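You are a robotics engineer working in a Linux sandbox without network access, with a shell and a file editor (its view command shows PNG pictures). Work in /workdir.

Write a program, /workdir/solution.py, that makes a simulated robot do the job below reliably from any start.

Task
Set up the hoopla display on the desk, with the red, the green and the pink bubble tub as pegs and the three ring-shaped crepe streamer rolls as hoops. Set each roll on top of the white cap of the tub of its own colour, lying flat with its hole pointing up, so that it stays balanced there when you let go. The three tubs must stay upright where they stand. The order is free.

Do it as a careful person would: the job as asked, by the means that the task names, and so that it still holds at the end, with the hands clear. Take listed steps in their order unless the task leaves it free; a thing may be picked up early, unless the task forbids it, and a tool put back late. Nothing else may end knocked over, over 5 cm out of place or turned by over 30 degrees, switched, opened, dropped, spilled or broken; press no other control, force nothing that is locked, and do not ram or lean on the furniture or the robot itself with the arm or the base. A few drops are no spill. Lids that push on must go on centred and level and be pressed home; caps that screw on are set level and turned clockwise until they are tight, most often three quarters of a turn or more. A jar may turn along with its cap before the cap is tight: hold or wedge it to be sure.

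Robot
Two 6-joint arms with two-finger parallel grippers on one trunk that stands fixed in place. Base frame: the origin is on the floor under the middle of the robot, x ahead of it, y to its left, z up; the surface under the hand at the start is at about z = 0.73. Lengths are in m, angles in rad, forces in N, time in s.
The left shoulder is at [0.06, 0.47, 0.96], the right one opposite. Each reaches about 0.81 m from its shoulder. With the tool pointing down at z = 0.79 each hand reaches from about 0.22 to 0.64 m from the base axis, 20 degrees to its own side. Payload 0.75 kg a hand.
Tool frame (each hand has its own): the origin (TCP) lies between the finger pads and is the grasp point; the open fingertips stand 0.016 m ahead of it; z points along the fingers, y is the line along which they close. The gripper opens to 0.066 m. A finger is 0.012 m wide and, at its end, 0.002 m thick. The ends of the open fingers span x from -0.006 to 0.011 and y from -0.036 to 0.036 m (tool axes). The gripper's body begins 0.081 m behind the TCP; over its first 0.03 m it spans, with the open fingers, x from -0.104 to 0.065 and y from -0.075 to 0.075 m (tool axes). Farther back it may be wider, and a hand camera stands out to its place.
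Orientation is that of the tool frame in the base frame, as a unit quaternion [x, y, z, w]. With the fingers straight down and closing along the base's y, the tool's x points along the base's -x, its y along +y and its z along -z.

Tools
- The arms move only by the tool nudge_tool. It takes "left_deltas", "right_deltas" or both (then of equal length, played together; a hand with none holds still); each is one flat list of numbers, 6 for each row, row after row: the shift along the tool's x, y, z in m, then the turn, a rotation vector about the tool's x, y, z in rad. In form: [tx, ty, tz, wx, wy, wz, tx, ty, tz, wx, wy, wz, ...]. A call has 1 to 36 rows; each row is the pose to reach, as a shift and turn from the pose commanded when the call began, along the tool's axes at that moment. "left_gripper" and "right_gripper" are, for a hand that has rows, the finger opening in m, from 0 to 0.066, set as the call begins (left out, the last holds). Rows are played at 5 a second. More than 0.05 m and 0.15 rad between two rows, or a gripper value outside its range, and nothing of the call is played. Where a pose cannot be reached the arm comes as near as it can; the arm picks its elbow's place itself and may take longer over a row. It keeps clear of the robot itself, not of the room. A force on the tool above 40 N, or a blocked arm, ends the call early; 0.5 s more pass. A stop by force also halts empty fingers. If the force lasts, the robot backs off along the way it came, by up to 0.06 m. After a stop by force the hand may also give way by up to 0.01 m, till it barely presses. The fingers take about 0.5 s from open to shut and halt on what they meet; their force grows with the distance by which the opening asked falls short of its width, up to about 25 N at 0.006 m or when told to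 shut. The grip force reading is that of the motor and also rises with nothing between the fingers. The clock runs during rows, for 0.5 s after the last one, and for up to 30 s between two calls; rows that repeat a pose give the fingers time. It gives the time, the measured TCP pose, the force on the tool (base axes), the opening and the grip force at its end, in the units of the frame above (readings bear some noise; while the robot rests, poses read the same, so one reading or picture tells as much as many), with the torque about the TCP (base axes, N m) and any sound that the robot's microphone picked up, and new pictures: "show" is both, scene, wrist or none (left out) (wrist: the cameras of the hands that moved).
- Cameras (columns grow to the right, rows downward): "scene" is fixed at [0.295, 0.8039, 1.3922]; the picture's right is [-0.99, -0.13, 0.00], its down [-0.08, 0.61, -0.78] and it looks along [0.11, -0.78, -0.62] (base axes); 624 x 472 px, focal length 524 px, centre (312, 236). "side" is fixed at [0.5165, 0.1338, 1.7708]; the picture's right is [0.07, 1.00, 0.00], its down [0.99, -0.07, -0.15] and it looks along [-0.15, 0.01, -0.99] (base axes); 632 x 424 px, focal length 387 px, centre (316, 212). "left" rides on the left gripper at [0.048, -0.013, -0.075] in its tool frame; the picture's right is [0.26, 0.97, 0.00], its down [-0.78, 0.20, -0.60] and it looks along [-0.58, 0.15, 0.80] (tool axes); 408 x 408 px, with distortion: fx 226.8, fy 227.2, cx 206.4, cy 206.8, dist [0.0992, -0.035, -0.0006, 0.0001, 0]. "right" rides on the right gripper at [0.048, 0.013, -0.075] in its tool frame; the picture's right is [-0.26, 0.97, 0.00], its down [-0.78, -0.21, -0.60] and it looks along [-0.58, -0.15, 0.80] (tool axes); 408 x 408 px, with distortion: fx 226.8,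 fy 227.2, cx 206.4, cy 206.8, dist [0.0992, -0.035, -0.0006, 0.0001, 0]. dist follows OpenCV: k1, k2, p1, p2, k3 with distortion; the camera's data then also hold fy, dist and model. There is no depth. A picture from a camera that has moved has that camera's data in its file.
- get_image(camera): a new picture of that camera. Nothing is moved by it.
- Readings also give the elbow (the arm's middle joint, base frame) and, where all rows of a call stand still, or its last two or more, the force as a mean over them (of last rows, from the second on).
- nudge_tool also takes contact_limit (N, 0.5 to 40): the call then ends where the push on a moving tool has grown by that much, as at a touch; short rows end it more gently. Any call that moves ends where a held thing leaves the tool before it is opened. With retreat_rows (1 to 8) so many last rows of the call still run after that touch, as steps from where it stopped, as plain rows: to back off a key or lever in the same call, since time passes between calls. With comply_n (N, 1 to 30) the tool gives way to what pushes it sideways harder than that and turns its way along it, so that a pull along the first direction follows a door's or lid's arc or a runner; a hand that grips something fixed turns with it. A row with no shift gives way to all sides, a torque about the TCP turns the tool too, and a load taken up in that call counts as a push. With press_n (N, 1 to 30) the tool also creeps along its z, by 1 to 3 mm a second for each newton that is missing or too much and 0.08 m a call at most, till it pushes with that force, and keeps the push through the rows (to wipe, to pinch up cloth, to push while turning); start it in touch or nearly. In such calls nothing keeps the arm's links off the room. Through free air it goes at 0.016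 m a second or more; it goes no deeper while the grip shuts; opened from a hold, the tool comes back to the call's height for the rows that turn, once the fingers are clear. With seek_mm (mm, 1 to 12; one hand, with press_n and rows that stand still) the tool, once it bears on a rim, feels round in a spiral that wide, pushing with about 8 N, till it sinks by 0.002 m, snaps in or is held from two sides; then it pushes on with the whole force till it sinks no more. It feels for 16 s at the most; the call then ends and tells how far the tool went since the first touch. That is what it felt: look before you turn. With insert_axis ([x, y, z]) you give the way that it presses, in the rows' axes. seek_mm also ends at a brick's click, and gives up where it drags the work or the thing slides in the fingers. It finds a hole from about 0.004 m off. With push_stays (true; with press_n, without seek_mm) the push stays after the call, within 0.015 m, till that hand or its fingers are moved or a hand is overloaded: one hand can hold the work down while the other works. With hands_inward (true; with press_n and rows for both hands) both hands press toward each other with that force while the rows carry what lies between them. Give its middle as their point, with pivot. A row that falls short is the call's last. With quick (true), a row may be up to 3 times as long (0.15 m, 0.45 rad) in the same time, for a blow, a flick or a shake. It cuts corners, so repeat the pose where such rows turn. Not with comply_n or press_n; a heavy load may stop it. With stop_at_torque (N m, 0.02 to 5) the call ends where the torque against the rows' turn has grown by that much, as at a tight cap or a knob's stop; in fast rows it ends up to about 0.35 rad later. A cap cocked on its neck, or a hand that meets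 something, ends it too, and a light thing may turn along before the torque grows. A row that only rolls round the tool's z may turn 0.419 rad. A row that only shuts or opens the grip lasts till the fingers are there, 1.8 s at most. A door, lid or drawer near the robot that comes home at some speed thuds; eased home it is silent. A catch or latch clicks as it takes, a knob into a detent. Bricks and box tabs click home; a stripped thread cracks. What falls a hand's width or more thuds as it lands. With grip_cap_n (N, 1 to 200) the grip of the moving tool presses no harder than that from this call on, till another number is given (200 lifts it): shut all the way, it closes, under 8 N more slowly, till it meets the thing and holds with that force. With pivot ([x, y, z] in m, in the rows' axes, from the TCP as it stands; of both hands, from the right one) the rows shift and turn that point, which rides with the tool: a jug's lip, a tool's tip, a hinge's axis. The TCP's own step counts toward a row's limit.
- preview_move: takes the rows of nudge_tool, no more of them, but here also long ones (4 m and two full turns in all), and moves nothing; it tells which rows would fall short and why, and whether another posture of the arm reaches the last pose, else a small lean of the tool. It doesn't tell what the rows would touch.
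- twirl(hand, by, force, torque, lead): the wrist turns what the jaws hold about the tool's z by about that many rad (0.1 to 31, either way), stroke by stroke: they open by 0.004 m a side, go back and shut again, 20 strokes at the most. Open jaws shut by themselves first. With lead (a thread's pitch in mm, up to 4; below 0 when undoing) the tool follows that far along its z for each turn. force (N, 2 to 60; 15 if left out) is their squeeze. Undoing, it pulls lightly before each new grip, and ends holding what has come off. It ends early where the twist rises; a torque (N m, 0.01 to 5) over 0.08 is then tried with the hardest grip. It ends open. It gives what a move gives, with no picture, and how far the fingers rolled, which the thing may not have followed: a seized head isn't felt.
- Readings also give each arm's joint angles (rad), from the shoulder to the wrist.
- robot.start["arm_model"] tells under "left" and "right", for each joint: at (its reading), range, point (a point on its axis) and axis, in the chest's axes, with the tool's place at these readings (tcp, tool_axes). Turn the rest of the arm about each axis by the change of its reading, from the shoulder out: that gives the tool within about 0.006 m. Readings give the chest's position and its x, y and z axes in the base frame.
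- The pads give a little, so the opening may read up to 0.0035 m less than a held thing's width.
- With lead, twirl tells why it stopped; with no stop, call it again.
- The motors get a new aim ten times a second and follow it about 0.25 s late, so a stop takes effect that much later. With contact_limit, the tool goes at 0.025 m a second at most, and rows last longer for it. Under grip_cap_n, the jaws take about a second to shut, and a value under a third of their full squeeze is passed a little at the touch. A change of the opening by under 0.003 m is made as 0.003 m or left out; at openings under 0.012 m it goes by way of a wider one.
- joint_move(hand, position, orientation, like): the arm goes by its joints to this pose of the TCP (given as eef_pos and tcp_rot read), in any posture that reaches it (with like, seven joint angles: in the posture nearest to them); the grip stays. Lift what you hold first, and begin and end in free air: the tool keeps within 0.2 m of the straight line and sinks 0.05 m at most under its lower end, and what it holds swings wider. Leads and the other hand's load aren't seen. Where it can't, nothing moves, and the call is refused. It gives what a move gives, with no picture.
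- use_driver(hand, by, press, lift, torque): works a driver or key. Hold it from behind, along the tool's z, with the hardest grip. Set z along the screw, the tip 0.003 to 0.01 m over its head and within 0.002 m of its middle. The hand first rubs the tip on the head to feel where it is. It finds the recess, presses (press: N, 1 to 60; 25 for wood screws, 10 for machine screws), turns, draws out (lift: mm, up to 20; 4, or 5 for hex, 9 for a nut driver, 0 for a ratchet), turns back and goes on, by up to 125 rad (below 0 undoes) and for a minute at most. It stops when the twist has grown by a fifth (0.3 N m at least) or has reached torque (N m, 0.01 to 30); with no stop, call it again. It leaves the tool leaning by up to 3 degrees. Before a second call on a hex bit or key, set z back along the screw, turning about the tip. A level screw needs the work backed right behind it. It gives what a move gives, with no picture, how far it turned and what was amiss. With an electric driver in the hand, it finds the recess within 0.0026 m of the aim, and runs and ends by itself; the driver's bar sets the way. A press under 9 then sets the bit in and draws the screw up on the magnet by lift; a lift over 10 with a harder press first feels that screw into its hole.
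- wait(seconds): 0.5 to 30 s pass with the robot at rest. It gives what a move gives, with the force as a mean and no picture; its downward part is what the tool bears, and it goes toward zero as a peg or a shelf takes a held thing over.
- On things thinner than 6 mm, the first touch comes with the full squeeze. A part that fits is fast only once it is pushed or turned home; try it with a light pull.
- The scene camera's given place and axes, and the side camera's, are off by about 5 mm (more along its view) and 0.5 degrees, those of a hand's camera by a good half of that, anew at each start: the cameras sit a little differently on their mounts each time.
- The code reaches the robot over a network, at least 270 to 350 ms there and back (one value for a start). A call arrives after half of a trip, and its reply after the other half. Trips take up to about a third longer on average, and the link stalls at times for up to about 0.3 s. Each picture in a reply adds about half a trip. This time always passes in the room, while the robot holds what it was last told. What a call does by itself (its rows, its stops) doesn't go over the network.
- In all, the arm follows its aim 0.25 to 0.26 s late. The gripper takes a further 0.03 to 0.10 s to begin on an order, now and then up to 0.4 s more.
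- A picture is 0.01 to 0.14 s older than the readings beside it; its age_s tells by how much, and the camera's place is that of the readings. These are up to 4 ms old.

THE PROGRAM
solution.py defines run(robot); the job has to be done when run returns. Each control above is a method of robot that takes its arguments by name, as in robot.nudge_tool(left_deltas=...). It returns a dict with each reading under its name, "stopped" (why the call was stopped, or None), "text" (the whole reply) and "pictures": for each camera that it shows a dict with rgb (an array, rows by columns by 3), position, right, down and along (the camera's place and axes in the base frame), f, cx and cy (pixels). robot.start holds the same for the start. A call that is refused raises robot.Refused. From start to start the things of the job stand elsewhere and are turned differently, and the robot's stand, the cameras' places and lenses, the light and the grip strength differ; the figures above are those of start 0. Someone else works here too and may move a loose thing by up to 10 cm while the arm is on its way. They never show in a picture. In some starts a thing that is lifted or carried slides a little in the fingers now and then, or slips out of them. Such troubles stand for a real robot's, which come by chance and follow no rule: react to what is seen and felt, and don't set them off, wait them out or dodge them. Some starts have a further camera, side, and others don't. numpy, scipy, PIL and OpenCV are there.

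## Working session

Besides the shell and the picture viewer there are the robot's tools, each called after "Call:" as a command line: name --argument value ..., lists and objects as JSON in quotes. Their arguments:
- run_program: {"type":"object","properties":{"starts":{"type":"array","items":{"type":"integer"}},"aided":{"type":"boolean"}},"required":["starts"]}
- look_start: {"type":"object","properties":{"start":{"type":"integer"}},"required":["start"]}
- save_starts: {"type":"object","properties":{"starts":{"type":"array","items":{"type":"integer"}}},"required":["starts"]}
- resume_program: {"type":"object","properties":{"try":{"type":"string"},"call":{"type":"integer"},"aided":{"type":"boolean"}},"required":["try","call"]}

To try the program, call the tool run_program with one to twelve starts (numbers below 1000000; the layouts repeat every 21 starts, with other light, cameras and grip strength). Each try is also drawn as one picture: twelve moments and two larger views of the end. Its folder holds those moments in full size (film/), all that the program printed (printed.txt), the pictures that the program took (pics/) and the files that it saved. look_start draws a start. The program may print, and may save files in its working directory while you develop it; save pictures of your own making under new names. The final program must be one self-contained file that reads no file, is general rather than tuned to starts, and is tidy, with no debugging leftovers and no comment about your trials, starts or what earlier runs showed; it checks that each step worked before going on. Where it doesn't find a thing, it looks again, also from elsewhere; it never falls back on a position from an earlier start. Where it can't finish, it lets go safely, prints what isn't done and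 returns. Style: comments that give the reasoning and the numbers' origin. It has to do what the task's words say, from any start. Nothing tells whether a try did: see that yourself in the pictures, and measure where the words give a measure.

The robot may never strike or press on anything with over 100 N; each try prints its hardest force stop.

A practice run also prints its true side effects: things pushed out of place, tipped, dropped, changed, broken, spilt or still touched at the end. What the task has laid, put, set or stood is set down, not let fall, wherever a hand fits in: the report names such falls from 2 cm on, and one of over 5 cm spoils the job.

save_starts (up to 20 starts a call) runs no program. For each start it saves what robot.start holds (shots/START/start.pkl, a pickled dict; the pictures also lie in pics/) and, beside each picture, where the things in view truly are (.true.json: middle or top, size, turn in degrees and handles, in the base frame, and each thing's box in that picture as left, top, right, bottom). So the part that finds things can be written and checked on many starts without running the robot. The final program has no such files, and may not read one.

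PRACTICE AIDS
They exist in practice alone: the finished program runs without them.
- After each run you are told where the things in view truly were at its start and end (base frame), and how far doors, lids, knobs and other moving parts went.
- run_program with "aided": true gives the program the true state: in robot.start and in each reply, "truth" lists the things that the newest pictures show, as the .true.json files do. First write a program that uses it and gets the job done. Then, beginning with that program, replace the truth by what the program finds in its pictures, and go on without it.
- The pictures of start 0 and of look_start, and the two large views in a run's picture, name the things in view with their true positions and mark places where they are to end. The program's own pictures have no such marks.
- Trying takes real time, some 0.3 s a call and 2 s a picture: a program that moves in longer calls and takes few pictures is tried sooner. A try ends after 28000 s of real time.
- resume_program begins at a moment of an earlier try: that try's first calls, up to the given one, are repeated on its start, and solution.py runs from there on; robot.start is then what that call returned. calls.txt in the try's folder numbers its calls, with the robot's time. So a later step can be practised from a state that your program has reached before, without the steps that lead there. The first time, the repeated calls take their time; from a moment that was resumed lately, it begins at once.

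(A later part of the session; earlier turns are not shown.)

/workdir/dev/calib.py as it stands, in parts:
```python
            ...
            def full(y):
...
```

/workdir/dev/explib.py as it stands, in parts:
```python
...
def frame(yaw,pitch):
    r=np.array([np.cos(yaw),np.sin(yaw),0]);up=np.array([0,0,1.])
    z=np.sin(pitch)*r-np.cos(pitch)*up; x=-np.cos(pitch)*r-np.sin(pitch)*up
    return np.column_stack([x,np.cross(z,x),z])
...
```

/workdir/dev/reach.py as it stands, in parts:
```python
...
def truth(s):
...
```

View /workdir/m.png

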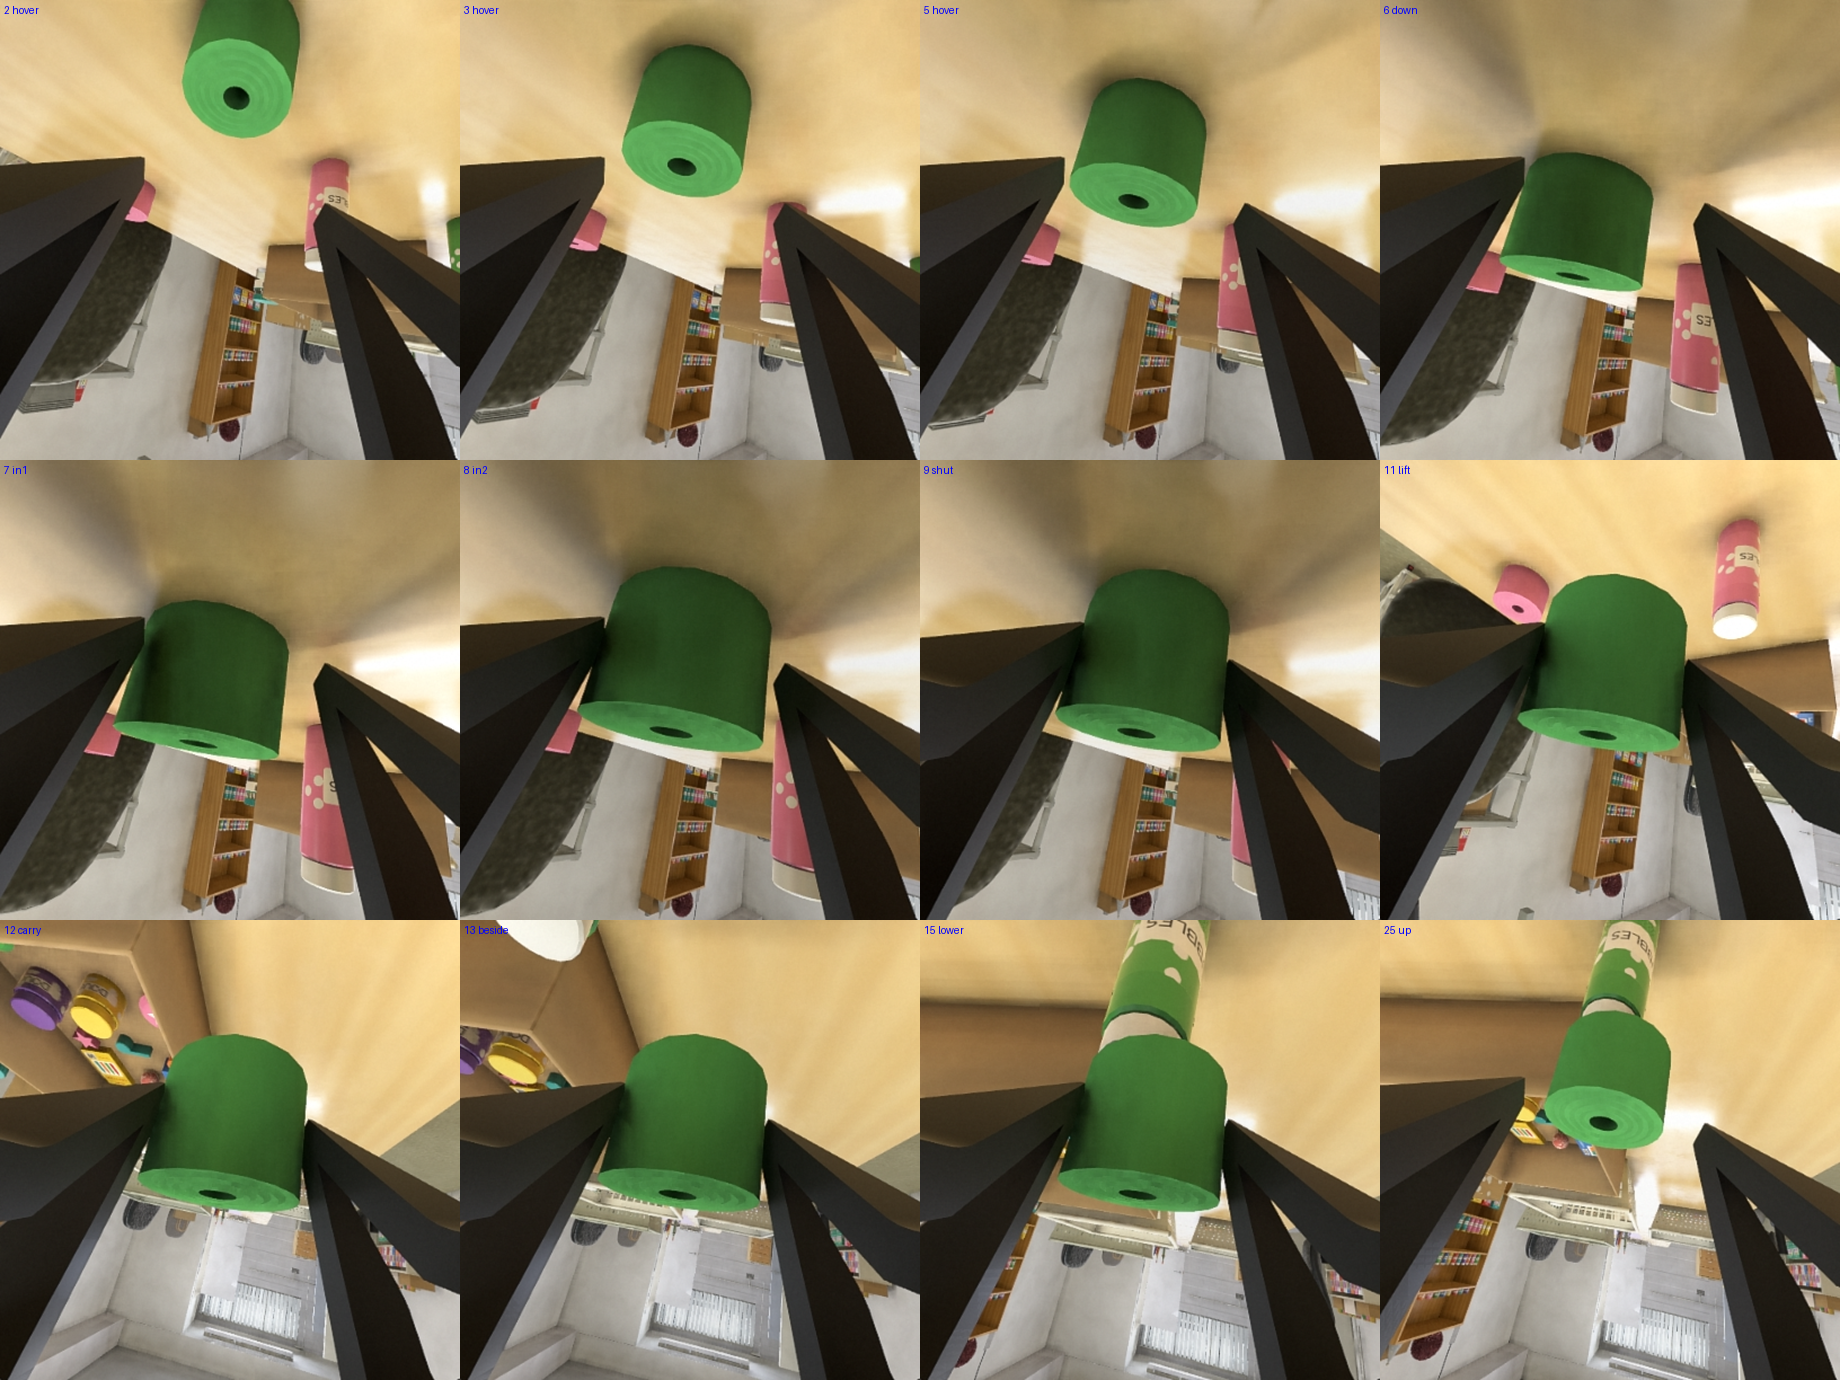

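```bash
cd /workdir; python -c "
import pickle,numpy as np
np.set_printoptions(precision=2,suppress=True)
log=pickle.load(open('runs/004_start0/log.pkl','rb'))
print(log[9][1]['text']);print(log[9][1].keys())
for run in ('003_start0','004_start0'):
  for i,(t,r) in enumerate(pickle.load(open(f'runs/{run}/log.pkl','rb'))):
    if r.get('stopped'): print(run,i,r['stopped'],'|',r['text'][:400])
    if 'left_eef_pos' not in r: print(run,i,t,r.keys())
for s in (1,4):
  for h,t,q,r in pickle.load(open(f'runs/005_start{s}/rec.pkl','rb'))[1]:
    if r.get('stopped'): print(s,r['stopped'],'|',r['text'][:400])
for s in range(21):
    d=pickle.load(open(f'shots/{s}/start.pkl','rb'))
    p=d['pictures']
    print(s,p['scene']['position'],p['scene']['rgb'].shape,round(p['scene']['f']),p['side']['position'] if 'side' in p else None,np.array(d['left_eef_pos']),np.array(d['right_eef_pos']))
"; grep -n get_image -r runs/003_start0/solution.py
```

```text
time: 17.3
left_eef_pos: [0.4002, 0.0978, 0.7611]
left_tcp_rot: [0.382, 0.874, -0.121, 0.274]
left_wrist_force: [-5.8, 5.2, 4.7]
left_mean force: [-5.7, 5.88, 4.89]
left_ft_torque: [-0.29, -0.25, 0.01]
left_opening: 0.0533
left_grasp_force: 23.5
left_joint angles: [0.831, 0.607, 0.0, 1.932, 0.093, -0.007, -0.087]
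left_elbow: [0.2081, 0.307, 1.172]
right_eef_pos: [0.3467, -0.0713, 0.9618]
right_tcp_rot: [-0.001, 1.0, -0.005, -0.004]
right_wrist_force: [0.6, 1.4, 0.6]
right_mean force: [0.3, 0.26, 0.19]
right_ft_torque: [0.03, 0.06, 0.01]
right_opening: 0.0661
right_grasp_force: 0.0
right_joint angles: [0.948, 0.497, 0.0, 1.185, 0.0, 1.473, 0.946]
right_elbow: [0.174, -0.311, 1.1951]
left joints allow a turn about the tool's z of: [5.411, -4.014]
chest position: [-0.0002, 0.0002, 0.9601]
chest axes: [[1.0, 0.0, 0.0], [0.0, 1.0, 0.0], [0.0, 0.0, 1.0]]
dict_keys(['stopped', 'text', 'time', 'left_eef_pos', 'left_tcp_rot', 'left_wrist_force', 'left_mean force', 'left_ft_torque', 'left_opening', 'left_grasp_force', 'left_joint angles', 'left_elbow', 'right_eef_pos', 'right_tcp_rot', 'right_wrist_force', 'right_mean force', 'right_ft_torque', 'right_opening', 'right_grasp_force', 'right_joint angles', 'right_elbow', "left joints allow a turn about the tool's z of", 'chest position', 'chest axes', 'truth', 'pictures'])
4 stopped in row 4 (right hand): the force on the tool passed its limit at 40 N (the readings are from after the stop); the commanded pose is now the measured one | time: 107.5
left_eef_pos: [0.3298, 0.4714, 1.0577]
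left_tcp_rot: [-0.001, 1.0, -0.008, -0.002]
left_wrist_force: [0.8, -0.8, 1.2]
left_ft_torque: [0.0, 0.38, -0.01]
left_opening: 0.066
left_grasp_force: 0.0
left_joint angles: [-0.017, -0.291, 0.0, 1.885, 0.016, 1.552, -0.016]
left_elbow: [0.031, 0.4702, 1.2641]
right_eef_pos: [0.7252, -0.2886, 0.9873]
right_tcp_rot: [-0.111, 0.94, 0.055, 0.318]
ri
0 [0.29 0.8  1.39] (472, 624, 3) 524 [0.52 0.13 1.77] [0.34 0.25 1.08] [ 0.35 -0.07  0.96]
1 [0.73 0.93 1.53] (472, 624, 3) 648 [0.56 0.27 1.66] [0.33 0.12 1.02] [ 0.37 -0.19  0.98]
2 [0.83 0.59 1.83] (472, 624, 3) 648 [ 0.61 -0.15  1.77] [0.34 0.1  1.04] [ 0.38 -0.33  1.04]
3 [-0.49 -0.53  1.66] (472, 624, 3) 648 [ 0.21 -0.05  1.74] [0.34 0.1  1.02] [ 0.42 -0.26  0.99]
4 [0.47 0.51 1.55] (472, 624, 3) 571 [0.37 0.2  2.07] [0.32 0.16 1.06] [ 0.37 -0.2   1.02]
5 [ 0.87 -0.41  1.35] (472, 624, 3) 567 [ 0.28 -0.15  1.71] [0.36 0.22 1.03] [ 0.33 -0.11  1.01]
6 [0.56 0.79 1.73] (472, 624, 3) 648 [0.59 0.21 1.98] [0.37 0.66 1.05] [ 0.32 -0.27  1.09]
7 [0.39 0.56 1.51] (472, 624, 3) 590 [ 0.63 -0.21  1.66] [0.28 0.07 1.06] [ 0.33 -0.14  1.  ]
8 [0.88 0.17 1.53] (472, 624, 3) 490 [ 0.56 -0.25  2.02] [0.3  0.18 1.08] [ 0.34 -0.1   1.02]
9 [ 0.96 -0.36  1.44] (472, 624, 3) 491 [0.45 0.03 1.79] [0.44 0.28 0.98] [ 0.33 -0.14  0.99]
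10 [ 0.38 -0.79  1.33] (472, 624, 3) 648 [ 0.62 -0.28  1.66] [0.35 0.06 0.96] [ 0.34 -0.32  1.09]
11 [0.82 0.48 1.34] (472, 624, 3) 648 [0.65 0.02 1.68] [0.39 0.16 0.96] [ 0.33 -0.12  1.  ]
12 [ 1.11 -0.03  1.38] (472, 624, 3) 648 [0.46 0.   1.71] [0.35 0.   0.96] [ 0.48 -0.34  0.99]
13 [ 1.33 -0.01  1.81] (472, 624, 3) 648 [0.11 0.11 1.88] [0.41 0.56 0.97] [ 0.3  -0.37  1.07]
14 [0.85 0.58 1.37] (472, 624, 3) 583 [0.48 0.22 2.08] [0.32 0.15 1.02] [ 0.34 -0.08  1.04]
15 [ 0.81 -0.06  1.57] (472, 624, 3) 587 [ 0.91 -0.19  2.34] [0.39 0.23 0.99] [ 0.35 -0.06  0.96]
16 [0.75 0.28 1.43] (472, 624, 3) 607 [-0.03 -0.04  1.66] [0.31 0.16 1.07] [ 0.37 -0.19  1.  ]
17 [0.91 0.39 1.66] (472, 624, 3) 445 [0.1  0.17 1.89] [0.38 0.65 1.03] [ 0.33 -0.26  1.09]
18 [ 0.72 -0.55  1.43] (472, 624, 3) 536 [0.61 0.23 1.7 ] [0.35 0.23 0.99] [ 0.28 -0.06  1.07]
19 [ 0.92 -0.51  1.46] (472, 624, 3) 471 [0.57 0.11 1.73] [0.35 0.03 0.96] [ 0.44 -0.35  1.03]
20 [0.89 0.31 1.35] (472, 624, 3) 608 [ 0.46 -0.15  1.73] [0.35 0.05 0.96] [ 0.45 -0.35  1.02]
68:    r=robot.get_image(camera='scene');print({k:v for k,v in r.items() if k!='pictures'})
```

```bash
cd /workdir; tail -8 runs/003_start0/printed.txt | cut -c1-900
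```

```text
 69 small      t=96.0 cmd [ 0.  0. -1.  0.  0.  0.] got [-0.641   0.0863 -0.0404] [-0.3479 -1.8753  0.108 ] p [0.707  0.2159 0.8793] F [4.6, -1.9, 3.9] op 0.0659 0.2 None
 70 small      t=97.2 cmd [ 0.  0. -1.  0.  0.  0.] got [ 0.2486 -0.0363  0.1921] [0. 0. 0.] p [0.7069 0.2159 0.879 ] F [-4.1, 0.7, 1.1] op 0.0659 0.0 None
 71 small      t=98.5 cmd [ 0.  0. -2.  0.  0.  0.] got [ 4.24   -0.0346  2.5241] [ 0.3479 10.4255  1.5796] p [0.705  0.2166 0.8745] F [4.9, -2.7, 1.4] op 0.0659 0.1 None
 72 small      t=99.6 cmd [ 0.  0. -2.  0.  0.  0.] got [3.5037 0.1629 1.964 ] [ 1.2945  8.0971 -0.7743] p [0.7034 0.2174 0.8709] F [19.0, -8.3, 0.8] op 0.0659 0.2 None
 73 small      t=100.8 cmd [ 0.  0. -2.  0.  0.  0.] got [ 3.3123 -0.205   1.9892] [-0.9365  6.5677 -0.0941] p [0.7018 0.2178 0.8674] F [23.7, -10.5, 0.2] op 0.0659 0.0 None
 74 small      t=102.1 cmd [ 0.  0. -2.  0.  0.  0.] got [ 5.6942 -0.0097  3.542 ] [ 0.01   12.783  -0.7563] p [0.6992 0.2188 0.8613] F [31.2, -11.9, -3.0] op 0.0659 0.1 None
 75 small      t=103.3 cmd [0. 0. 4. 0. 0. 0.] got [-4.4368  0.0112 -2.7303] [  0.3402 -10.8994   0.6544] p [0.7013 0.218  0.866 ] F [-12.7, 5.3, -3.9] op 0.0659 0.1 None
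{'stopped': None, 'text': 'taken', 'taken': '', 'truth': [{'name': 'crepe streamer roll', 'centre': [0.346, 0.218, 0.752], 'size': [0.064, 0.061, 0.044], 'yaw': 25.0, 'tilt': 0, 'foot_top_z': [0.73, 0.774]}, {'name': 'bubble tub', 'centre': [0.328, 0.385, 0.782], 'size': [0.036, 0.034, 0.105], 'yaw': -93.0, 'tilt': 0, 'foot_top_z': [0.73, 0.835]}, {'name': 'crepe streamer roll', 'centre': [0.401, 0.093, 0.752], 'size': [0.064, 0.061, 0.044], 'yaw': 45.0, 'tilt': 0, 'foot_top_z': [0.73, 0.774]}, {'name': 'bubble tub', 'centre': [0.701, 0.217, 0.782], 'size': [0.036, 0.034, 0.105], 'yaw': -141.0, 'tilt': 0, 'foot_top_z': [0.73, 0.835]}, {'name': 'crepe streamer roll', 'centre': [0.49, -0.157, 0.752], 'size': [0.064, 0.061, 0.044], 'yaw': -45.0, 'tilt': 0, 'foot_top_z': [0.73, 0.774]}, {'name': 'bubble tub', 'centre': [0.544, 0.106, 0.782], 'size': [0.036, 0.034, 0.105], 'yaw': -176.0, 'til
```

```bash
cd /workdir; cp src/a_vision.py dev/old_vision.py
cat > src/a_vision.py <<'EOF'
"""Hoopla display: set each streamer roll, hole up, on the cap of the tub of its colour.

The arms are soft and their readings are off by millimetres and degrees, while a roll leaves
the open fingers only about 2 mm a side. So every move is aimed by sight: the outlines of the
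rolls and tubs are fitted in all pictures, and one filter keeps their places together with the
errors of the cameras and the hands. A planner picks the order, the hand and its posture.
"""
import itertools

import cv2
import numpy as np

# Sizes in m, measured from the outlines of the things in the hand cameras' pictures.
DESK_Z = 0.73
ROLL_R, ROLL_H = 0.0318, 0.044
TUB_R, TUB_H = 0.0173, 0.105
CAP_R, COLLAR_H = 0.0161, 0.0922  # the tub's colour ends at the collar, under the white cap
COLOURS = ("red", "green", "pink")
HANDS = ("left", "right")
UP = np.array([0.0, 0.0, 1.0])


class Setback(Exception):
    """A step did not work out; the job is planned anew from what is seen then."""


def turn(rotvec):
    return cv2.Rodrigues(np.asarray(rotvec, float))[0]


def rotvec(matrix):
    return cv2.Rodrigues(matrix)[0].ravel()


def norm(v):
    return float(np.linalg.norm(v))


def ring(radius, angles, z):
    return np.stack(np.broadcast_arrays(radius * np.cos(angles), radius * np.sin(angles), z), -1)


# ---------------------------------------------------------------- seeing

class Thing:
    """A roll or a tub: a round body with its foot (the middle of its underside) and its axes."""

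    def __init__(self, key, foot, axes=np.eye(3)):
        self.key, (self.colour, self.kind) = key, key
        self.foot, self.axes = np.array(foot, float), axes
        self.radius, self.height = (ROLL_R, ROLL_H) if self.kind == "roll" else (TUB_R, TUB_H)
        self.middle = self.foot + axes[:, 2] * self.height / 2

    def local(self, points):
        return (points - self.foot) @ self.axes

    def world(self, points):
        return self.foot + points @ self.axes.T

    def rims(self, margin=0.0):
        """Points round the lower and the upper rim."""
        angles, heights = np.linspace(0, 2 * np.pi, 20, False), np.array([[-margin], [self.height + margin]])
        return self.world(ring(self.radius + margin, angles, heights).reshape(-1, 3))

    def distance(self, points):
        """How far the points are from the body; below 0 inside it."""
        local = self.local(points)
        out = np.hypot(local[..., 0], local[..., 1]) - self.radius
        over = np.abs(local[..., 2] - self.height / 2) - self.height / 2
        return np.where((out > 0) & (over > 0), np.hypot(out, over), np.maximum(out, over))

    def covers(self, eye, points, margin):
        """Which sight lines from the eye through the points pass through this body, and
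        which of them do so before they reach their point."""
        start, way = self.local(eye), self.local(points) - self.local(eye)
        a = (way[:, :2] ** 2).sum(1) + 1e-12
        b = way[:, :2] @ start[:2] / a
        root = b * b - (start[:2] @ start[:2] - (self.radius + margin) ** 2) / a
        half = np.sqrt(np.maximum(root, 0))
        faces = (np.array([[-margin], [self.height + margin]]) - start[2]) / (way[:, 2] + 1e-12)
        enter = np.maximum(-b - half, faces.min(0))
        hit = (root > 0) & (enter < np.minimum(-b + half, faces.max(0))) & (enter > 0)
        return hit, hit & (enter < 1)


class View:
    """One picture with its camera and its colour classes."""

    def __init__(self, picture):
        axes = turn(rotvec(np.column_stack([picture[k] for k in ("right", "down", "along")])))
        self.given = self.position, self.axes = np.array(picture["position"], float), axes
        self.focal = np.array([picture["f"], picture.get("fy", picture["f"])])
        self.centre = np.array([picture["cx"], picture["cy"]]) - 0.5  # pixel middles are whole numbers here
        self.dist = np.array(picture.get("dist", np.zeros(5)), float)
        self.rgb = np.asarray(picture["rgb"], np.float32)[:, :, :3] / 255
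        # The limits are wide enough for the cameras' casts and for shadow. The desk's hue is
        # 25 to 45 degrees. Red is the more saturated of red and pink, and the two classes overlap.
        smooth = cv2.GaussianBlur(self.rgb, (0, 0), 0.7)
        hue, sat, val = np.moveaxis(cv2.cvtColor(smooth, cv2.COLOR_RGB2HSV), 2, 0)
        hue = (hue + 90) % 360 - 90
        vivid = (sat > 0.2) & (sat * val > 0.075)
        warm = vivid & (hue > -45) & (hue < 20)
        masks = {"green": vivid & (hue > 66) & (hue < 155),
                 "red": warm & (sat > 0.54) & (hue > -6),
                 "pink": warm & (hue < 16) & ((sat < 0.6) | (hue < -4)) & (val > 0.27),
                 "white": (sat < 0.27) & (val > 0.55)}
        # The robot is black: what lies behind it is unknown rather than absent.
        masks["hidden"] = (val < 0.4) & ~(masks["green"] | masks["red"] | masks["pink"])
        self.masks = {name: mask.astype(np.float32) for name, mask in masks.items()}

    def project(self, points):
        """Pixels of base-frame points; NaN behind the camera or far outside its field."""
        local = (points - self.position) @ self.axes
        depth = np.where(local[..., 2] > 0.01, local[..., 2], np.nan)
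        x, y = local[..., 0] / depth, local[..., 1] / depth
        r2 = np.where(x * x + y * y < 2.2, x * x + y * y, np.nan)
        k1, k2, p1, p2, k3 = self.dist
        radial = 1 + r2 * (k1 + r2 * (k2 + r2 * k3))
        return np.stack([x * radial + 2 * p1 * x * y + p2 * (r2 + 2 * x * x),
                         y * radial + 2 * p2 * x * y + p1 * (r2 + 2 * y * y)], -1) * self.focal + self.centre

    def masks_without(self, things):
        """The colour classes with these things blanked out, so that none is taken for another."""
        blank = np.zeros(self.rgb.shape[:2], np.uint8)
        for thing in things:
            pixels = self.project(thing.rims(0.002))
            pixels = pixels[np.isfinite(pixels[:, 0])].round().astype(np.int32)
            if len(pixels) > 2:
                cv2.fillConvexPoly(blank, cv2.convexHull(pixels), 1)
        return {name: np.where(blank, np.float32(name == "hidden"), mask) for name, mask in self.masks.items()}


def sample(image, pixels):
    """The image's values at these rows of pixels; NaN outside it."""
    pixels = np.nan_to_num(pixels, nan=-9.0).astype(np.float32)
    return cv2.remap(image, pixels, None, cv2.INTER_LINEAR,
                     borderMode=cv2.BORDER_CONSTANT, borderValue=(np.nan,) * 3)


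def outline(eye, radius, low, high, count, slide=0.0):
    """Points on the silhouette of an upright cylinder, as its top arc, its two flanks and
    its bottom arc. eye is (..., 3) in the cylinder's frame. slide moves the points along the
    silhouette, anticlockwise as the eye sees it."""
    bearing = np.arctan2(eye[..., 1:2], eye[..., 0:1])
    half = np.arccos(np.minimum(radius / (np.hypot(eye[..., 0:1], eye[..., 1:2]) + 1e-9), 1))
    t = (np.arange(count) + 0.5 + slide) / count
    near, far = bearing + half * (2 * t - 1), bearing + half + (2 * np.pi - 2 * half) * t
    top = ring(radius, np.where(eye[..., 2:] > high, far, 2 * bearing - near), high)
    bottom = ring(radius, np.where(eye[..., 2:] > low, near, 2 * bearing - far), low)
    flanks = np.concatenate([ring(radius, bearing + half + 0 * t, low + (high - low) * t),
                             ring(radius, bearing - half + 0 * t, high + (low - high) * t)], -2)
    return top, flanks, bottom


def match(view, masks, thing, feet):
    """How well the picture shows the thing standing at each of these feet: near 1 if its
    inside has the right colours and its surroundings have not, 0 if hidden, below 0 if absent."""
    eye = (view.position - feet) @ thing.axes

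    def read(layer, points):
        return sample(masks[layer], view.project(feet[:, None] + np.concatenate(points, 1) @ thing.axes.T))

    def vote(good, points):
        return np.nan_to_num(np.minimum(2 * good + read("hidden", points), 2) - 1).mean(1)

    # The probes keep about 4 mm from the outline, the step of the search.
    if thing.kind == "roll":
        inside = (outline(eye, ROLL_R - 0.005, 0.003, ROLL_H - 0.003, 8)
                  + outline(eye, ROLL_R / 2, 0.010, ROLL_H - 0.012, 4))
        around = outline(eye, ROLL_R + 0.004, -0.004, ROLL_H + 0.004, 8)
        score = vote(read(thing.colour, inside), inside)
    else:
        inside = (outline(eye, TUB_R - 0.005, 0.003, COLLAR_H - 0.025, 8)[1:]
                  + outline(eye, TUB_R / 4, 0.003, COLLAR_H - 0.025, 8)[1:2])
        around = outline(eye, TUB_R + 0.005, -0.004, COLLAR_H, 8)[1:]
        cap = outline(eye, CAP_R * 0.6, COLLAR_H + 0.005, TUB_H - 0.002, 4)
        body = np.maximum(read(thing.colour, inside), 0.5 * read("white", inside))  # it has a pale label
        score = 0.75 * vote(body, inside) + 0.25 * vote(read("white", cap), cap)
    return score - np.nan_to_num(read(thing.colour, around)).mean(1)


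def search(view, thing, span, others):
    """The thing shifted, by up to span in x and y, to where the picture shows it best, and its match."""
    masks, best, score = view.masks_without(others), thing.foot, -1.0
    for step, reach in ((0.006, span), (0.0015, (0.006, 0.006))):
        x, y = np.meshgrid(*(np.arange(-s, s + step / 2, step) for s in reach))
        feet = best + np.column_stack([x.ravel(), y.ravel(), np.zeros(x.size)])
        probes = feet[:, None] + thing.axes[:, 2] * thing.height * np.array([[0.1], [0.4], [0.7]])
        feet = feet[(sample(masks[thing.colour], view.project(probes).transpose(1, 0, 2)) > 0).any(0)]
        if len(feet):
            scores = match(view, masks, thing, feet)
            best, score = feet[scores.argmax()], float(scores.max())
    return Thing(thing.key, best, thing.axes), score


def contour(thing, eye, slide=0.0):
    """The edges of the thing's coloured part that the eye sees, in the thing's frame."""
    eye = thing.local(eye)
    if thing.kind == "roll":
        return np.concatenate(outline(eye, ROLL_R, 0, ROLL_H, 24, slide))
    _, flanks, bottom = outline(eye, TUB_R, 0, COLLAR_H - 0.006, 30, slide)
    collar = outline(eye, CAP_R, COLLAR_H, TUB_H, 20, -slide)[2]
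    return np.concatenate([flanks, bottom, collar])


def edges(view, thing, others, reach):
    """Looks up to reach pixels across the thing's predicted outline for the place where its
    colour ends. Returns points of the outline (thing's frame), the pixels found, and normals."""
    points = contour(thing, view.position)
    pixels = view.project(thing.world(points))
    along = view.project(thing.world(contour(thing, view.position, 0.1))) - pixels
    normals = np.column_stack([-along[:, 1], along[:, 0]])
    normals /= np.linalg.norm(normals, axis=1, keepdims=True) + 1e-12
    # Along each normal, in half pixels: the sharpest fall of the colour class, the nearer the better.
    offsets = np.arange(-reach - 4, reach + 4.1, 0.5)
    lines = pixels[:, None] + offsets[:, None] * normals[:, None]
    inner = np.lib.stride_tricks.sliding_window_view(sample(view.masks[thing.colour], lines), 5, axis=1).mean(2)
    fall = np.nan_to_num(inner[:, 2:-10] - inner[:, 10:-2], nan=-1)
    index = (fall - 0.15 * np.abs(offsets[8:-8]) / reach).argmax(1)
    # The edge lies where the colours on its two sides are half blended.
    rows = np.arange(len(points))
    window = rows[:, None], index[:, None] + np.arange(17)
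    rgb, hidden = sample(view.rgb, lines)[window], sample(view.masks["hidden"], lines)[window]
    inside, outside = rgb[:, 2:5].mean(1), rgb[:, 12:15].mean(1)
    contrast = ((outside - inside) ** 2).sum(1)
    blend = ((rgb[:, 4:13] - inside[:, None]) * (outside - inside)[:, None]).sum(2) / (contrast[:, None] + 1e-9)
    found = offsets[index + 8] + 0.5 * (4.5 - np.clip(blend, 0, 1).sum(1))
    good = (fall[rows, index] > 0.7) & (contrast > 0.01) & (hidden[:, 12:].mean(1) < 0.5) & np.isfinite(found)
    for other in others:
        hit, in_front = other.covers(view.position, thing.world(points), 0.003)
        alike = (other.colour == "green") == (thing.colour == "green")
        good &= ~(hit if alike else in_front)
    return points[good], (pixels + found[:, None] * normals)[good], normals[good]


EOF
cat > src/b_world.py <<'EOF'
class World:
    """An extended Kalman filter over the poses of the six things and the errors of the four
    cameras. A hand camera's error is that of its hand, which stays about the same in the tool
    frame from one posture to the next. A held roll's pose is kept in the tool frame too."""

    KEYS = tuple(itertools.product(COLOURS, ("roll", "tub")))
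    NAMES = ("scene", "side") + HANDS + KEYS
    SLOTS = {name: np.arange(6 * i, 6 * i + 6) for i, name in enumerate(NAMES)}
    REST = np.zeros(6 * len(NAMES))
    SURE = 0.55  # a match that look-alikes on the desk do not reach

    def __init__(self, arms):
        self.arms, self.poses, self.holder = arms, {}, {}
        self.cov = np.eye(len(self.REST))
        self.views = {}  # each camera's newest picture
        self.seen = {}  # how many points of each thing's outline the newest picture confirmed
        # The data sheet's errors, in m and rad.
        for name in ("scene", "side"):
            self.reset(name, np.zeros(3), np.eye(3), [0.008] * 3 + [0.01] * 3)
        for name in HANDS:
            self.reset(name, np.zeros(3), np.eye(3), [0.007] * 3 + [0.05] * 3)

    def reset(self, name, position, axes, spread):
        slot = self.SLOTS[name]
        self.poses[name] = position, axes
        self.cov[slot] = self.cov[:, slot] = 0
        self.loosen(name, spread)

    def loosen(self, name, spread):
        self.cov[self.SLOTS[name], self.SLOTS[name]] += np.square(spread)

    def stand(self, thing, spread):
        """The thing rests on something level, its place known to about spread."""
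        self.holder.pop(thing.key, None)
        self.reset(thing.key, thing.foot, thing.axes, [spread, spread, 0.0005, 0.005, 0.005, 0.005])

    def hold(self, key, hand):
        """The roll rides with the hand from now on; the fingers have centred it between them."""
        roll, (position, axes) = self.thing(key), self.tool(hand)
        foot = (roll.foot - position) @ axes - [0, (roll.middle - position) @ axes[:, 1], 0]
        self.holder[key] = hand
        self.reset(key, foot, axes.T @ roll.axes, [0.004] * 3 + [0.06] * 3)

    def forget(self, key):
        self.holder.pop(key, None)
        self.poses.pop(key, None)

    def pose(self, name, x=REST):
        (position, axes), change = self.poses[name], x[self.SLOTS[name]]
        return position + change[:3], turn(change[3:]) @ axes

    def tool(self, hand, x=REST):
        """Where the hand truly is."""
        arm, (shift, twist) = self.arms[hand], self.pose(hand, x)
        return arm.position + arm.axes @ shift, arm.axes @ twist

    def thing(self, key, x=REST):
        foot, axes = self.pose(key, x)
        if key in self.holder:
            position, tool = self.tool(self.holder[key], x)
            foot, axes = position + tool @ foot, tool @ axes
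        return Thing(key, foot, axes)

    def things(self, but=None, x=REST):
        return [self.thing(key, x) for key in self.KEYS if key in self.poses and key != but]

    def aim(self, name, x=REST):
        """The camera's newest view, with the camera put where it truly is."""
        view = self.views[name]
        if name in HANDS:
            (position, axes), arm = self.tool(name, x), self.arms[name]
            twist = axes @ arm.axes.T
            view.position = position + twist @ (view.given[0] - arm.position)
        else:
            shift, twist = self.pose(name, x)
            view.position = view.given[0] + shift
        view.axes = twist @ view.given[1]
        return view

    def linearise(self, name, key, marks, x):
        """By how much points of a thing miss their pixels, and how that depends on the state,
        both in units of the noise: 0.7 px of the picture and 0.6 mm of the thing's shape."""
        points, pixels, normals = marks

        def misses(state):
            seen_at = self.aim(name, state).project(self.thing(key, state).world(points))
            return np.nan_to_num(((seen_at - pixels) * normals).sum(1))

        view = self.aim(name, x)
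        noise = np.hypot(0.7, 0.0006 * view.focal[0] / norm(self.thing(key, x).middle - view.position))
        now, slopes = misses(x), np.zeros((len(points), len(x)))
        for part in {name, key, self.holder.get(key, key)}:
            for i in self.SLOTS[part]:
                slopes[:, i] = (misses(x + 1e-6 * (np.arange(len(x)) == i)) - now) / 1e-6
        return now / noise, slopes / noise

    def solve(self, name, marks, x, scale):
        """Two robust Gauss-Newton steps. Neighbouring points of an outline share their errors,
        so each counts a quarter."""
        prior = np.linalg.inv(self.cov)
        for _ in range(2):
            info, pull = prior.copy(), prior @ x
            for key in marks:
                miss, slopes = self.linearise(name, key, marks[key], x)
                weighted = slopes.T * 0.25 / (1 + (miss / scale) ** 2)
                info, pull = info + weighted @ slopes, pull + weighted @ miss
            x = x - np.linalg.solve(info, pull)
        return x, info

    def sight(self, name, key):
        """Searches the picture for a standing thing, as far round as someone may have moved it.
        Returns its middle as marks, or None. A thing that is not where the filter can explain
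        has been moved: it starts afresh at its new place."""
        view = self.aim(name)
        found, score = search(view, self.thing(key), (0.12, 0.12), self.things(but=key))
        pixel = view.project(found.middle)
        if score < self.SURE or not np.isfinite(pixel).all():
            return None
        marks = np.tile([0, 0, found.height / 2], (2, 1)), np.tile(pixel, (2, 1)), np.eye(2)
        miss, slopes = self.linearise(name, key, marks, self.REST)
        if miss @ np.linalg.solve(slopes @ self.cov @ slopes.T + 9 * np.eye(2), miss) > 16:
            self.stand(found, 0.015)
        return marks

    def update(self, name, picture):
        """Takes in a picture: first the things' rough places in it, then their outlines."""
        self.views[name] = View(picture)
        eye = self.aim(name).position
        # Far things are too small in a hand camera, and the side camera sees tubs end on.
        keys = [thing.key for thing in self.things()
                if not (name in HANDS and norm(thing.middle - eye) > 0.45 or name == "side" and thing.kind == "tub")]
        for key in keys:
            self.loosen(key, [0.002] * 3 + [0.03] * 3 if key in self.holder else [0.0005] * 2 + [0] * 4)
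        marks = {key: self.sight(name, key) for key in keys if key not in self.holder}
        x, _ = self.solve(name, {key: m for key, m in marks.items() if m}, self.REST, 20)
        for reach in (24, 12, 6, 3, 3) if name in HANDS else (5, 3, 2):
            marks = {key: edges(self.aim(name, x), self.thing(key, x), self.things(key, x), reach) for key in keys}
            marks = {key: m for key, m in marks.items() if len(m[0]) >= 6}  # fewer are strays
            x, info = self.solve(name, marks, x, max(1, reach / 4))
        self.seen = {key: int((np.abs(self.linearise(name, key, m, x)[0]) < 1.5).sum()) for key, m in marks.items()}
        self.poses = {part: self.pose(part, x) for part in self.poses}
        self.cov = np.linalg.inv(info)

    def discover(self, name, picture, least):
        """Searches the whole desk for the things whose place is not known, best match first."""
        self.views[name] = View(picture)
        while True:
            guesses = [Thing(key, [0.5, 0, DESK_Z]) for key in self.KEYS
                       if key not in self.poses and not (name == "side" and key[1] == "tub")]
            finds = [search(self.aim(name), guess, (0.3, 0.6), self.things()) for guess in guesses]
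            found, score = max(finds, key=lambda find: find[1], default=(None, -1))
            if score < least:
                return
            self.stand(found, 0.03)


EOF
cat > src/c_arm.py <<'EOF'
# ---------------------------------------------------------------- moving

def about(axis, angle):
    """Rotation matrices about one coordinate axis, for an array of angles."""
    matrix = np.zeros(np.shape(angle) + (3, 3))
    i, j = (axis + 1) % 3, (axis + 2) % 3
    matrix[..., axis, axis] = 1
    matrix[..., i, i] = matrix[..., j, j] = np.cos(angle)
    matrix[..., j, i], matrix[..., i, j] = np.sin(angle), -np.sin(angle)
    return matrix


def heading(axes):
    """The level direction in which a tool with these axes reaches out."""
    way = np.cross(axes[..., 1], UP)
    return way / np.linalg.norm(way, axis=-1, keepdims=True)


class Arm:
    """One arm. A posture is six angles: the arm's bearing, the upper arm's dip, the elbow's
    bend, the forearm's twist, the wrist's bend and the tool's roll."""

    TOOL = np.array([[0, 0, 1], [0, 1, 0], [-1, 0, 0]])  # the tool's axes on a straight, level arm

    def __init__(self, start, name):
        self.name = name
        model = start["arm_model"][name]
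        points = np.array(model["point"])
        self.shoulder = points[1] + start["chest position"]
        self.upper, self.fore = norm(points[3] - points[1]), norm(points[5] - points[3])
        self.hand = norm(model["tcp"] - points[5])
        self.read(start)
        self.command = self.nearest(self.posture(self.position, np.zeros(3), self.axes[2], 0.0))
        self.rising = np.full(6, 0.5)  # 1 for a joint that last moved up its scale, 0 down

    def read(self, reply):
        quaternion = np.array(reply[self.name + "_tcp_rot"])
        sine = norm(quaternion[:3])
        self.axes = turn(quaternion[:3] / (sine + 1e-12) * 2 * np.arctan2(sine, quaternion[3]))
        self.position = np.array(reply[self.name + "_eef_pos"])
        self.opening = reply[self.name + "_opening"]

    def links(self, q):
        """The elbow, the wrist, the TCP and the tool's axes in these postures."""
        upper = about(2, q[..., 0]) @ about(1, q[..., 1])
        fore = upper @ about(1, q[..., 2])
        axes = fore @ about(0, q[..., 3]) @ about(1, q[..., 4]) @ about(0, q[..., 5]) @ self.TOOL
        elbow = self.shoulder + upper[..., 0] * self.upper
        wrist = elbow + fore[..., 0] * self.fore
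        return elbow, wrist, wrist + axes[..., 2] * self.hand, axes

    def pose(self, q):
        return self.links(q)[2:]

    def posture(self, place, point, up, twist):
        """The postures that bring a point of the tool frame to a place, with a direction of the
        tool frame pointing up. The forearm's twist is given rather than the tool's bearing:
        that leaves no singularity where the wrist is straight. Out of reach, the elbow is straight."""
        q = np.zeros(np.broadcast_shapes(place.shape[:-1], up.shape[:-1], np.shape(twist)) + (6,))
        q[..., 3] = twist
        lever = np.zeros(3)  # from the wrist to the point; it settles within a few rounds
        for _ in range(16):
            x, y, z = np.moveaxis(place - lever - self.shoulder, -1, 0)
            cosine = (x * x + y * y + z * z - self.upper ** 2 - self.fore ** 2) / (2 * self.upper * self.fore)
            q[..., 0], q[..., 2] = np.arctan2(y, x), np.arccos(np.clip(cosine, -1, 1))
            q[..., 1] = -np.arctan2(z, np.hypot(x, y)) - np.arctan2(
                self.fore * np.sin(q[..., 2]), self.upper + self.fore * np.cos(q[..., 2]))
            a, b = np.sin(q[..., 1] + q[..., 2]), np.cos(q[..., 1] + q[..., 2]) * np.cos(twist)
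            q[..., 4], q[..., 5] = np.arcsin(np.clip(-up[..., 2] / np.hypot(a, b), -1, 1)) - np.arctan2(a, b), 0
            unrolled = self.pose(q)[1][..., 2, :]
            q[..., 5] = np.arctan2(-unrolled[..., 1], -unrolled[..., 0]) - np.arctan2(-up[..., 1], -up[..., 0])
            lever = self.pose(q)[1] @ (point + [0, 0, self.hand])
        return q

    def nearest(self, q):
        """The posture near q that has the pose last read (damped least squares)."""
        def miss(posture):
            position, axes = self.pose(posture)
            return np.r_[self.position - position, 0.2 * rotvec(self.axes @ axes.T)]

        for _ in range(8):
            now = miss(q)
            slopes = np.column_stack([(now - miss(q + 1e-4 * e)) / 1e-4 for e in np.eye(6)])
            q = q + np.linalg.solve(slopes.T @ slopes + 1e-3 * np.eye(6), slopes.T @ now)
        return q

    def slack(self, q):
        """How far each joint's command must reverse before friction lets the joint follow, in rad.
        The shoulder's grows with the arm's weight on it. These are four fifths of what the
        joints show: falling short is put right by the next move, overshooting would hunt."""
        reach = norm((self.links(q)[1] - self.shoulder)[:2])
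        return 0.8 * np.array([0.0065, 0.09 * reach, 0.017, 0.006, 0.009, 0.006])

    def path(self, goals, pace):
        """Commands, one a row, that take the arm through these postures at about pace m a row.
        Each leg first takes up the slack of the joints that reverse, then eases in and out."""
        q = self.nearest(self.command)
        lead = self.command - q - (self.rising - 1) * self.slack(q)
        commands = []
        for goal in goals:
            self.rising = np.where(np.abs(goal - q) > 0.002, goal > q, self.rising)
            start, end = (p + lead + (self.rising - 1) * self.slack(p) for p in (q, goal))
            length = max(norm(self.pose(goal)[0] - self.pose(q)[0]), 0.4 * np.abs(goal - q).max())
            t = np.linspace(0, 1, int(length / pace) + 3)[:, None]
            commands += list(start + (end - start) * t * t * (3 - 2 * t))
            q = goal
        return commands + commands[-1:]  # a last row at rest, so that the picture shows the pose read

    def rows(self, commands):
        """The commands as nudge_tool's rows, which count from the pose last commanded."""
        (origin, frame), self.command = self.pose(self.command), commands[-1]
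        return [float(value) for position, axes in map(self.pose, commands)
                for value in np.r_[(position - origin) @ frame, rotvec(frame.T @ axes)]]


EOF
python - <<'EOF'
import sys,pickle,time
exec(open('/workdir/src/a_vision.py').read()+open('/workdir/src/b_world.py').read()+open('/workdir/src/c_arm.py').read())
sys.path.insert(0,'/workdir/dev')
from reach import truth
np.set_printoptions(precision=1,suppress=True,linewidth=200)
for s in range(21):
    d,o=truth(s);t0=time.time()
    arms={h:Arm(d,h) for h in HANDS};W=World(arms)
    W.discover('scene',d['pictures']['scene'],.55);n=len(W.things())
    W.discover('scene',d['pictures']['scene'],.3)
    line=f'{s} n={n}'
    for cam in('scene','side','left','right'):
        W.update(cam,d['pictures'][cam])
        E=np.array([t.foot[:2]-o[t.kind,t.colour] for t in W.things()])*1000
        line+=f' | {cam} {E.mean(0)} {np.abs(E-E.mean(0)).max():.1f} {list(W.seen.values())}'
    print(line,round(time.time()-t0,1))
    for a in arms.values():
        p,R=a.pose(a.command);assert norm(p-a.position)<2e-4 and norm(rotvec(R.T@a.axes))<2e-3,(p-a.position,rotvec(R.T@a.axes),a.command)
EOF
```

```text
0 n=3 | scene [ 9.6 -7.1] 2.5 [96, 70, 96, 80, 85, 85] | side [ 5.7 -4.5] 1.4 [96, 96, 92] | left [ 3.7 -2.5] 1.3 [96, 67, 96] | right [ 3.5 -3.6] 1.1 [90, 89] 0.7
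1 n=5 | scene [5.6 3.5] 0.9 [96, 95, 96, 93, 94, 83] | side [4.3 3.3] 1.0 [96, 96, 86] | left [2.3 5.4] 0.9 [96, 47, 88, 67] | right [0.9 6.2] 0.8 [96, 7, 94, 88] 0.7
2 n=6 | scene [-2.8 -5. ] 1.5 [96, 77, 96, 71, 95, 89] | side [-3.6 -2.7] 1.0 [96, 96, 90] | left [-2.8 -1.6] 0.9 [96, 51, 60] | right [-0.8  0.1] 0.7 [46, 91] 0.6
3 n=5 | scene [ 10.2 -13.2] 2.4 [90, 95, 88, 76, 94, 77] | side [ 6.1 -7.5] 0.8 [89, 96, 96] | left [ 1.8 -4.1] 1.1 [96, 18, 58, 79] | right [ 1.1 -1.1] 1.4 [77, 91, 30] 0.7
4 n=6 | scene [-3.4 -2.4] 2.9 [96, 68, 96, 74, 94, 84] | side [-3.6 -1.8] 2.0 [96, 95, 92] | left [-1.3  0.5] 1.8 [22, 91] | right [-1.8  0.9] 1.8 [41, 47, 88, 97] 0.6
5 n=6 | scene [-5.6  5.9] 1.2 [96, 88, 96, 103, 96, 91] | side [-4.2  3.6] 1.4 [96, 96, 60] | left [-3.   3.3] 1.2 [71, 50] | right [-1.8  2.5] 0.8 [52, 40, 91, 84] 0.6
6 n=6 | scene [  7.  -10.3] 4.6 [96, 64, 96, 87, 88, 92] | side [ 3.2 -3.4] 1.7 [96, 95, 93] | left [ 3.2 -3.4] 1.7 [] | right [ 3.2 -3.4] 1.7 [] 0.4
7 n=6 | scene [-0.4  7.5] 1.0 [96, 73, 87, 88, 84, 97] | side [-2.7  3.8] 1.4 [96, 96, 68] | left [-2.6 -0.2] 1.6 [96, 60, 38, 50] | right [-1.7  0.5] 1.5 [13, 84, 67, 85] 0.6
8 n=5 | scene [-8.5  3.3] 1.1 [96, 63, 96, 68, 87, 85] | side [-7.2  2.4] 0.9 [96, 96, 34] | left [-9.8  0.1] 0.8 [27, 95] | right [-7.5  0. ] 0.9 [49, 40, 82] 0.5
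9 n=6 | scene [-4.  -3.1] 2.5 [96, 97, 96, 85, 86, 81] | side [-2.  -1.2] 1.7 [96, 96, 94] | left [-1.2 -1.6] 1.5 [96, 60] | right [ 0.6 -0.9] 1.5 [49, 40, 95] 0.6
10 n=6 | scene [-0.9 10. ] 0.9 [96, 92, 96, 99, 94, 99] | side [-0.3  7.9] 0.7 [96, 96, 89] | left [-0.4  5.1] 0.7 [64, 91] | right [-1.3  3.3] 0.7 [78, 96] 0.7
11 n=6 | scene [ 0.6 -3. ] 0.8 [96, 88, 81, 88, 94, 94] | side [-0.9 -1.4] 1.2 [96, 83, 89] | left [-1.5 -0.2] 1.6 [95, 49, 98] | right [-2.5  3. ] 1.5 [8, 55, 48, 94, 100] 0.6
12 n=6 | scene [5.7 7.3] 0.8 [96, 83, 59, 68, 94, 88] | side [4.2 4.5] 0.9 [96, 96, 89] | left [2.6 3.7] 0.7 [96, 47, 31] | right [3.5 2.2] 0.4 [37, 96, 72, 97] 0.6
13 n=6 | scene [ 4.6 -8.6] 1.4 [96, 98, 95, 71, 84, 66] | side [ 4.9 -8. ] 1.3 [96, 90, 86] | left [ 4.9 -8. ] 1.3 [] | right [ 3.8 -3.5] 1.2 [63, 96, 65] 0.5
14 n=6 | scene [ 8.6 -6.9] 2.9 [96, 70, 96, 93, 94, 87] | side [ 6.8 -7.3] 1.9 [96, 82, 91] | left [ 3.2 -5.5] 1.8 [96, 70, 92, 83] | right [ 1.2 -3.5] 1.4 [95, 98, 96] 0.6
15 n=6 | scene [2.1 0.5] 1.8 [96, 73, 96, 57, 87, 74] | side [ 2.7 -0.1] 1.1 [96, 96, 90] | left [4.  2.4] 0.8 [87, 50, 59, 24] | right [2.6 1.3] 0.6 [91, 92] 0.6
16 n=6 | scene [5.  3.1] 0.9 [96, 61, 96, 94, 91, 93] | side [2.9 0.7] 1.0 [96, 96, 95] | left [ 0.2 -0.3] 1.1 [96, 57] | right [-1.6  1.2] 1.0 [45, 82, 52] 0.6
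17 n=6 | scene [ 2.  -5.3] 1.7 [96, 60, 96, 71, 94, 96] | side [ 2.3 -3.9] 1.4 [96, 96, 86] | left [ 2.3 -3.9] 1.4 [] | right [4.2 0.7] 1.0 [81, 68, 69] 0.5
18 n=6 | scene [-7.   5.9] 3.4 [96, 91, 96, 93, 92, 90] | side [-6.6  0.2] 1.7 [96, 96, 88] | left [-3.1 -2.3] 1.5 [96, 67, 52] | right [-3.1 -2.3] 1.5 [] 0.6
19 n=6 | scene [-0.7 -1.8] 1.7 [96, 94, 96, 90, 88, 66] | side [-2.  -1.7] 1.6 [96, 93, 86] | left [ 0.8 -1.3] 1.3 [96, 21, 47, 8] | right [1.7 0.8] 1.1 [46, 73, 85] 0.7
20 n=6 | scene [6.6 4.6] 0.9 [96, 88, 96, 94, 96, 86] | side [3.5 4.9] 0.6 [96, 96, 50] | left [ 2.2 -0.6] 0.7 [96, 42, 9] | right [3.  0.5] 0.8 [96, 27, 90, 83] 0.7
```

```bash
cd /workdir; cat > dev/load.py <<'EOF'
import glob
SRC=''.join(open(f).read() for f in sorted(glob.glob('/workdir/src/*.py')))
open('/tmp/hoopla.py','w').write(SRC)
import sys;sys.path[:0]=['/tmp','/workdir/dev']
from hoopla import *
import hoopla,pickle,time
from reach import truth
np.set_printoptions(precision=1,suppress=True,linewidth=200)
EOF
cat > dev/t_scores.py <<'EOF'
from load import *
T={};F={}
for s in range(21):
    d,o=truth(s)
    arms={h:Arm(d,h) for h in HANDS};W=World(arms)
    W.discover('scene',d['pictures']['scene'],.3)
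    for cam in('scene','side','left','right'):
        W.update(cam,d['pictures'][cam]);v=W.aim(cam)
        for t in W.things():
            if cam=='side' and t.kind=='tub':continue
            c='wrist' if cam in HANDS else cam
            if W.seen.get(t.key,0)>60: T.setdefault((c,)+t.key,[]).append(search(v,t,(.012,.012),W.things(but=t.key))[1])
            F.setdefault((c,)+t.key,[]).append(search(v,Thing(t.key,[.5,0,.73]),(.3,.6),W.things())[1])
np.set_printoptions(precision=2)
for k in sorted(T): print(k,'true',np.sort(T[k])[:6],round(np.median(T[k]),2),'false',np.sort(F[k])[::-1][:4])
EOF
cd dev; python t_scores.py
```

```text
('scene', 'green', 'roll') true [0.67 0.98 1.   1.   1.   1.  ] 1.0 false [0.25 0.16 0.08 0.08]
('scene', 'green', 'tub') true [0.53 0.63 0.65 0.67 0.7  0.71] 0.89 false [0.34 0.24 0.23 0.11]
('scene', 'pink', 'roll') true [0.98 0.99 1.   1.   1.   1.  ] 1.0 false [ 0.49  0.3   0.28 -0.02]
('scene', 'pink', 'tub') true [0.54 0.54 0.55 0.57 0.58 0.6 ] 0.76 false [0.41 0.35 0.27 0.08]
('scene', 'red', 'roll') true [1. 1. 1. 1. 1. 1.] 1.0 false [ 0.   -0.2  -0.32 -0.35]
('scene', 'red', 'tub') true [0.33 0.51 0.59 0.6  0.64 0.66] 0.74 false [0.16 0.12 0.05 0.02]
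('side', 'green', 'roll') true [0.93 0.99 1.   1.   1.   1.  ] 1.0 false [0.22 0.19 0.18 0.15]
('side', 'pink', 'roll') true [1. 1. 1. 1. 1. 1.] 1.0 false [ 0.01 -0.3  -0.31 -0.35]
('side', 'red', 'roll') true [0.93 1.   1.   1.   1.   1.  ] 1.0 false [-0.08 -0.13 -0.25 -0.26]
('wrist', 'green', 'roll') true [0.88 1.   1.   1.   1.   1.  ] 1.0 false [ 0.2   0.11 -0.22 -0.31]
('wrist', 'green', 'tub') true [0.8  0.84 0.85 1.   1.   1.  ] 0.93 false [0.62 0.35 0.26 0.05]
('wrist', 'pink', 'roll') true [0.75 0.82 0.98 1.   1.   1.  ] 1.0 false [-0.02 -0.03 -0.06 -0.1 ]
('wrist', 'pink', 'tub') true [0.57 0.67 0.75 0.8  0.86 0.88] 0.88 false [0.45 0.19 0.14 0.11]
('wrist', 'red', 'roll') true [0.92 0.96 1.   1.   1.   1.  ] 1.0 false [-0.56 -0.96 -1.   -1.  ]
('wrist', 'red', 'tub') true [0.51 0.6  0.6  0.64 0.86 0.95] 0.62 false [-0.41 -0.5  -1.   -1.  ]
```

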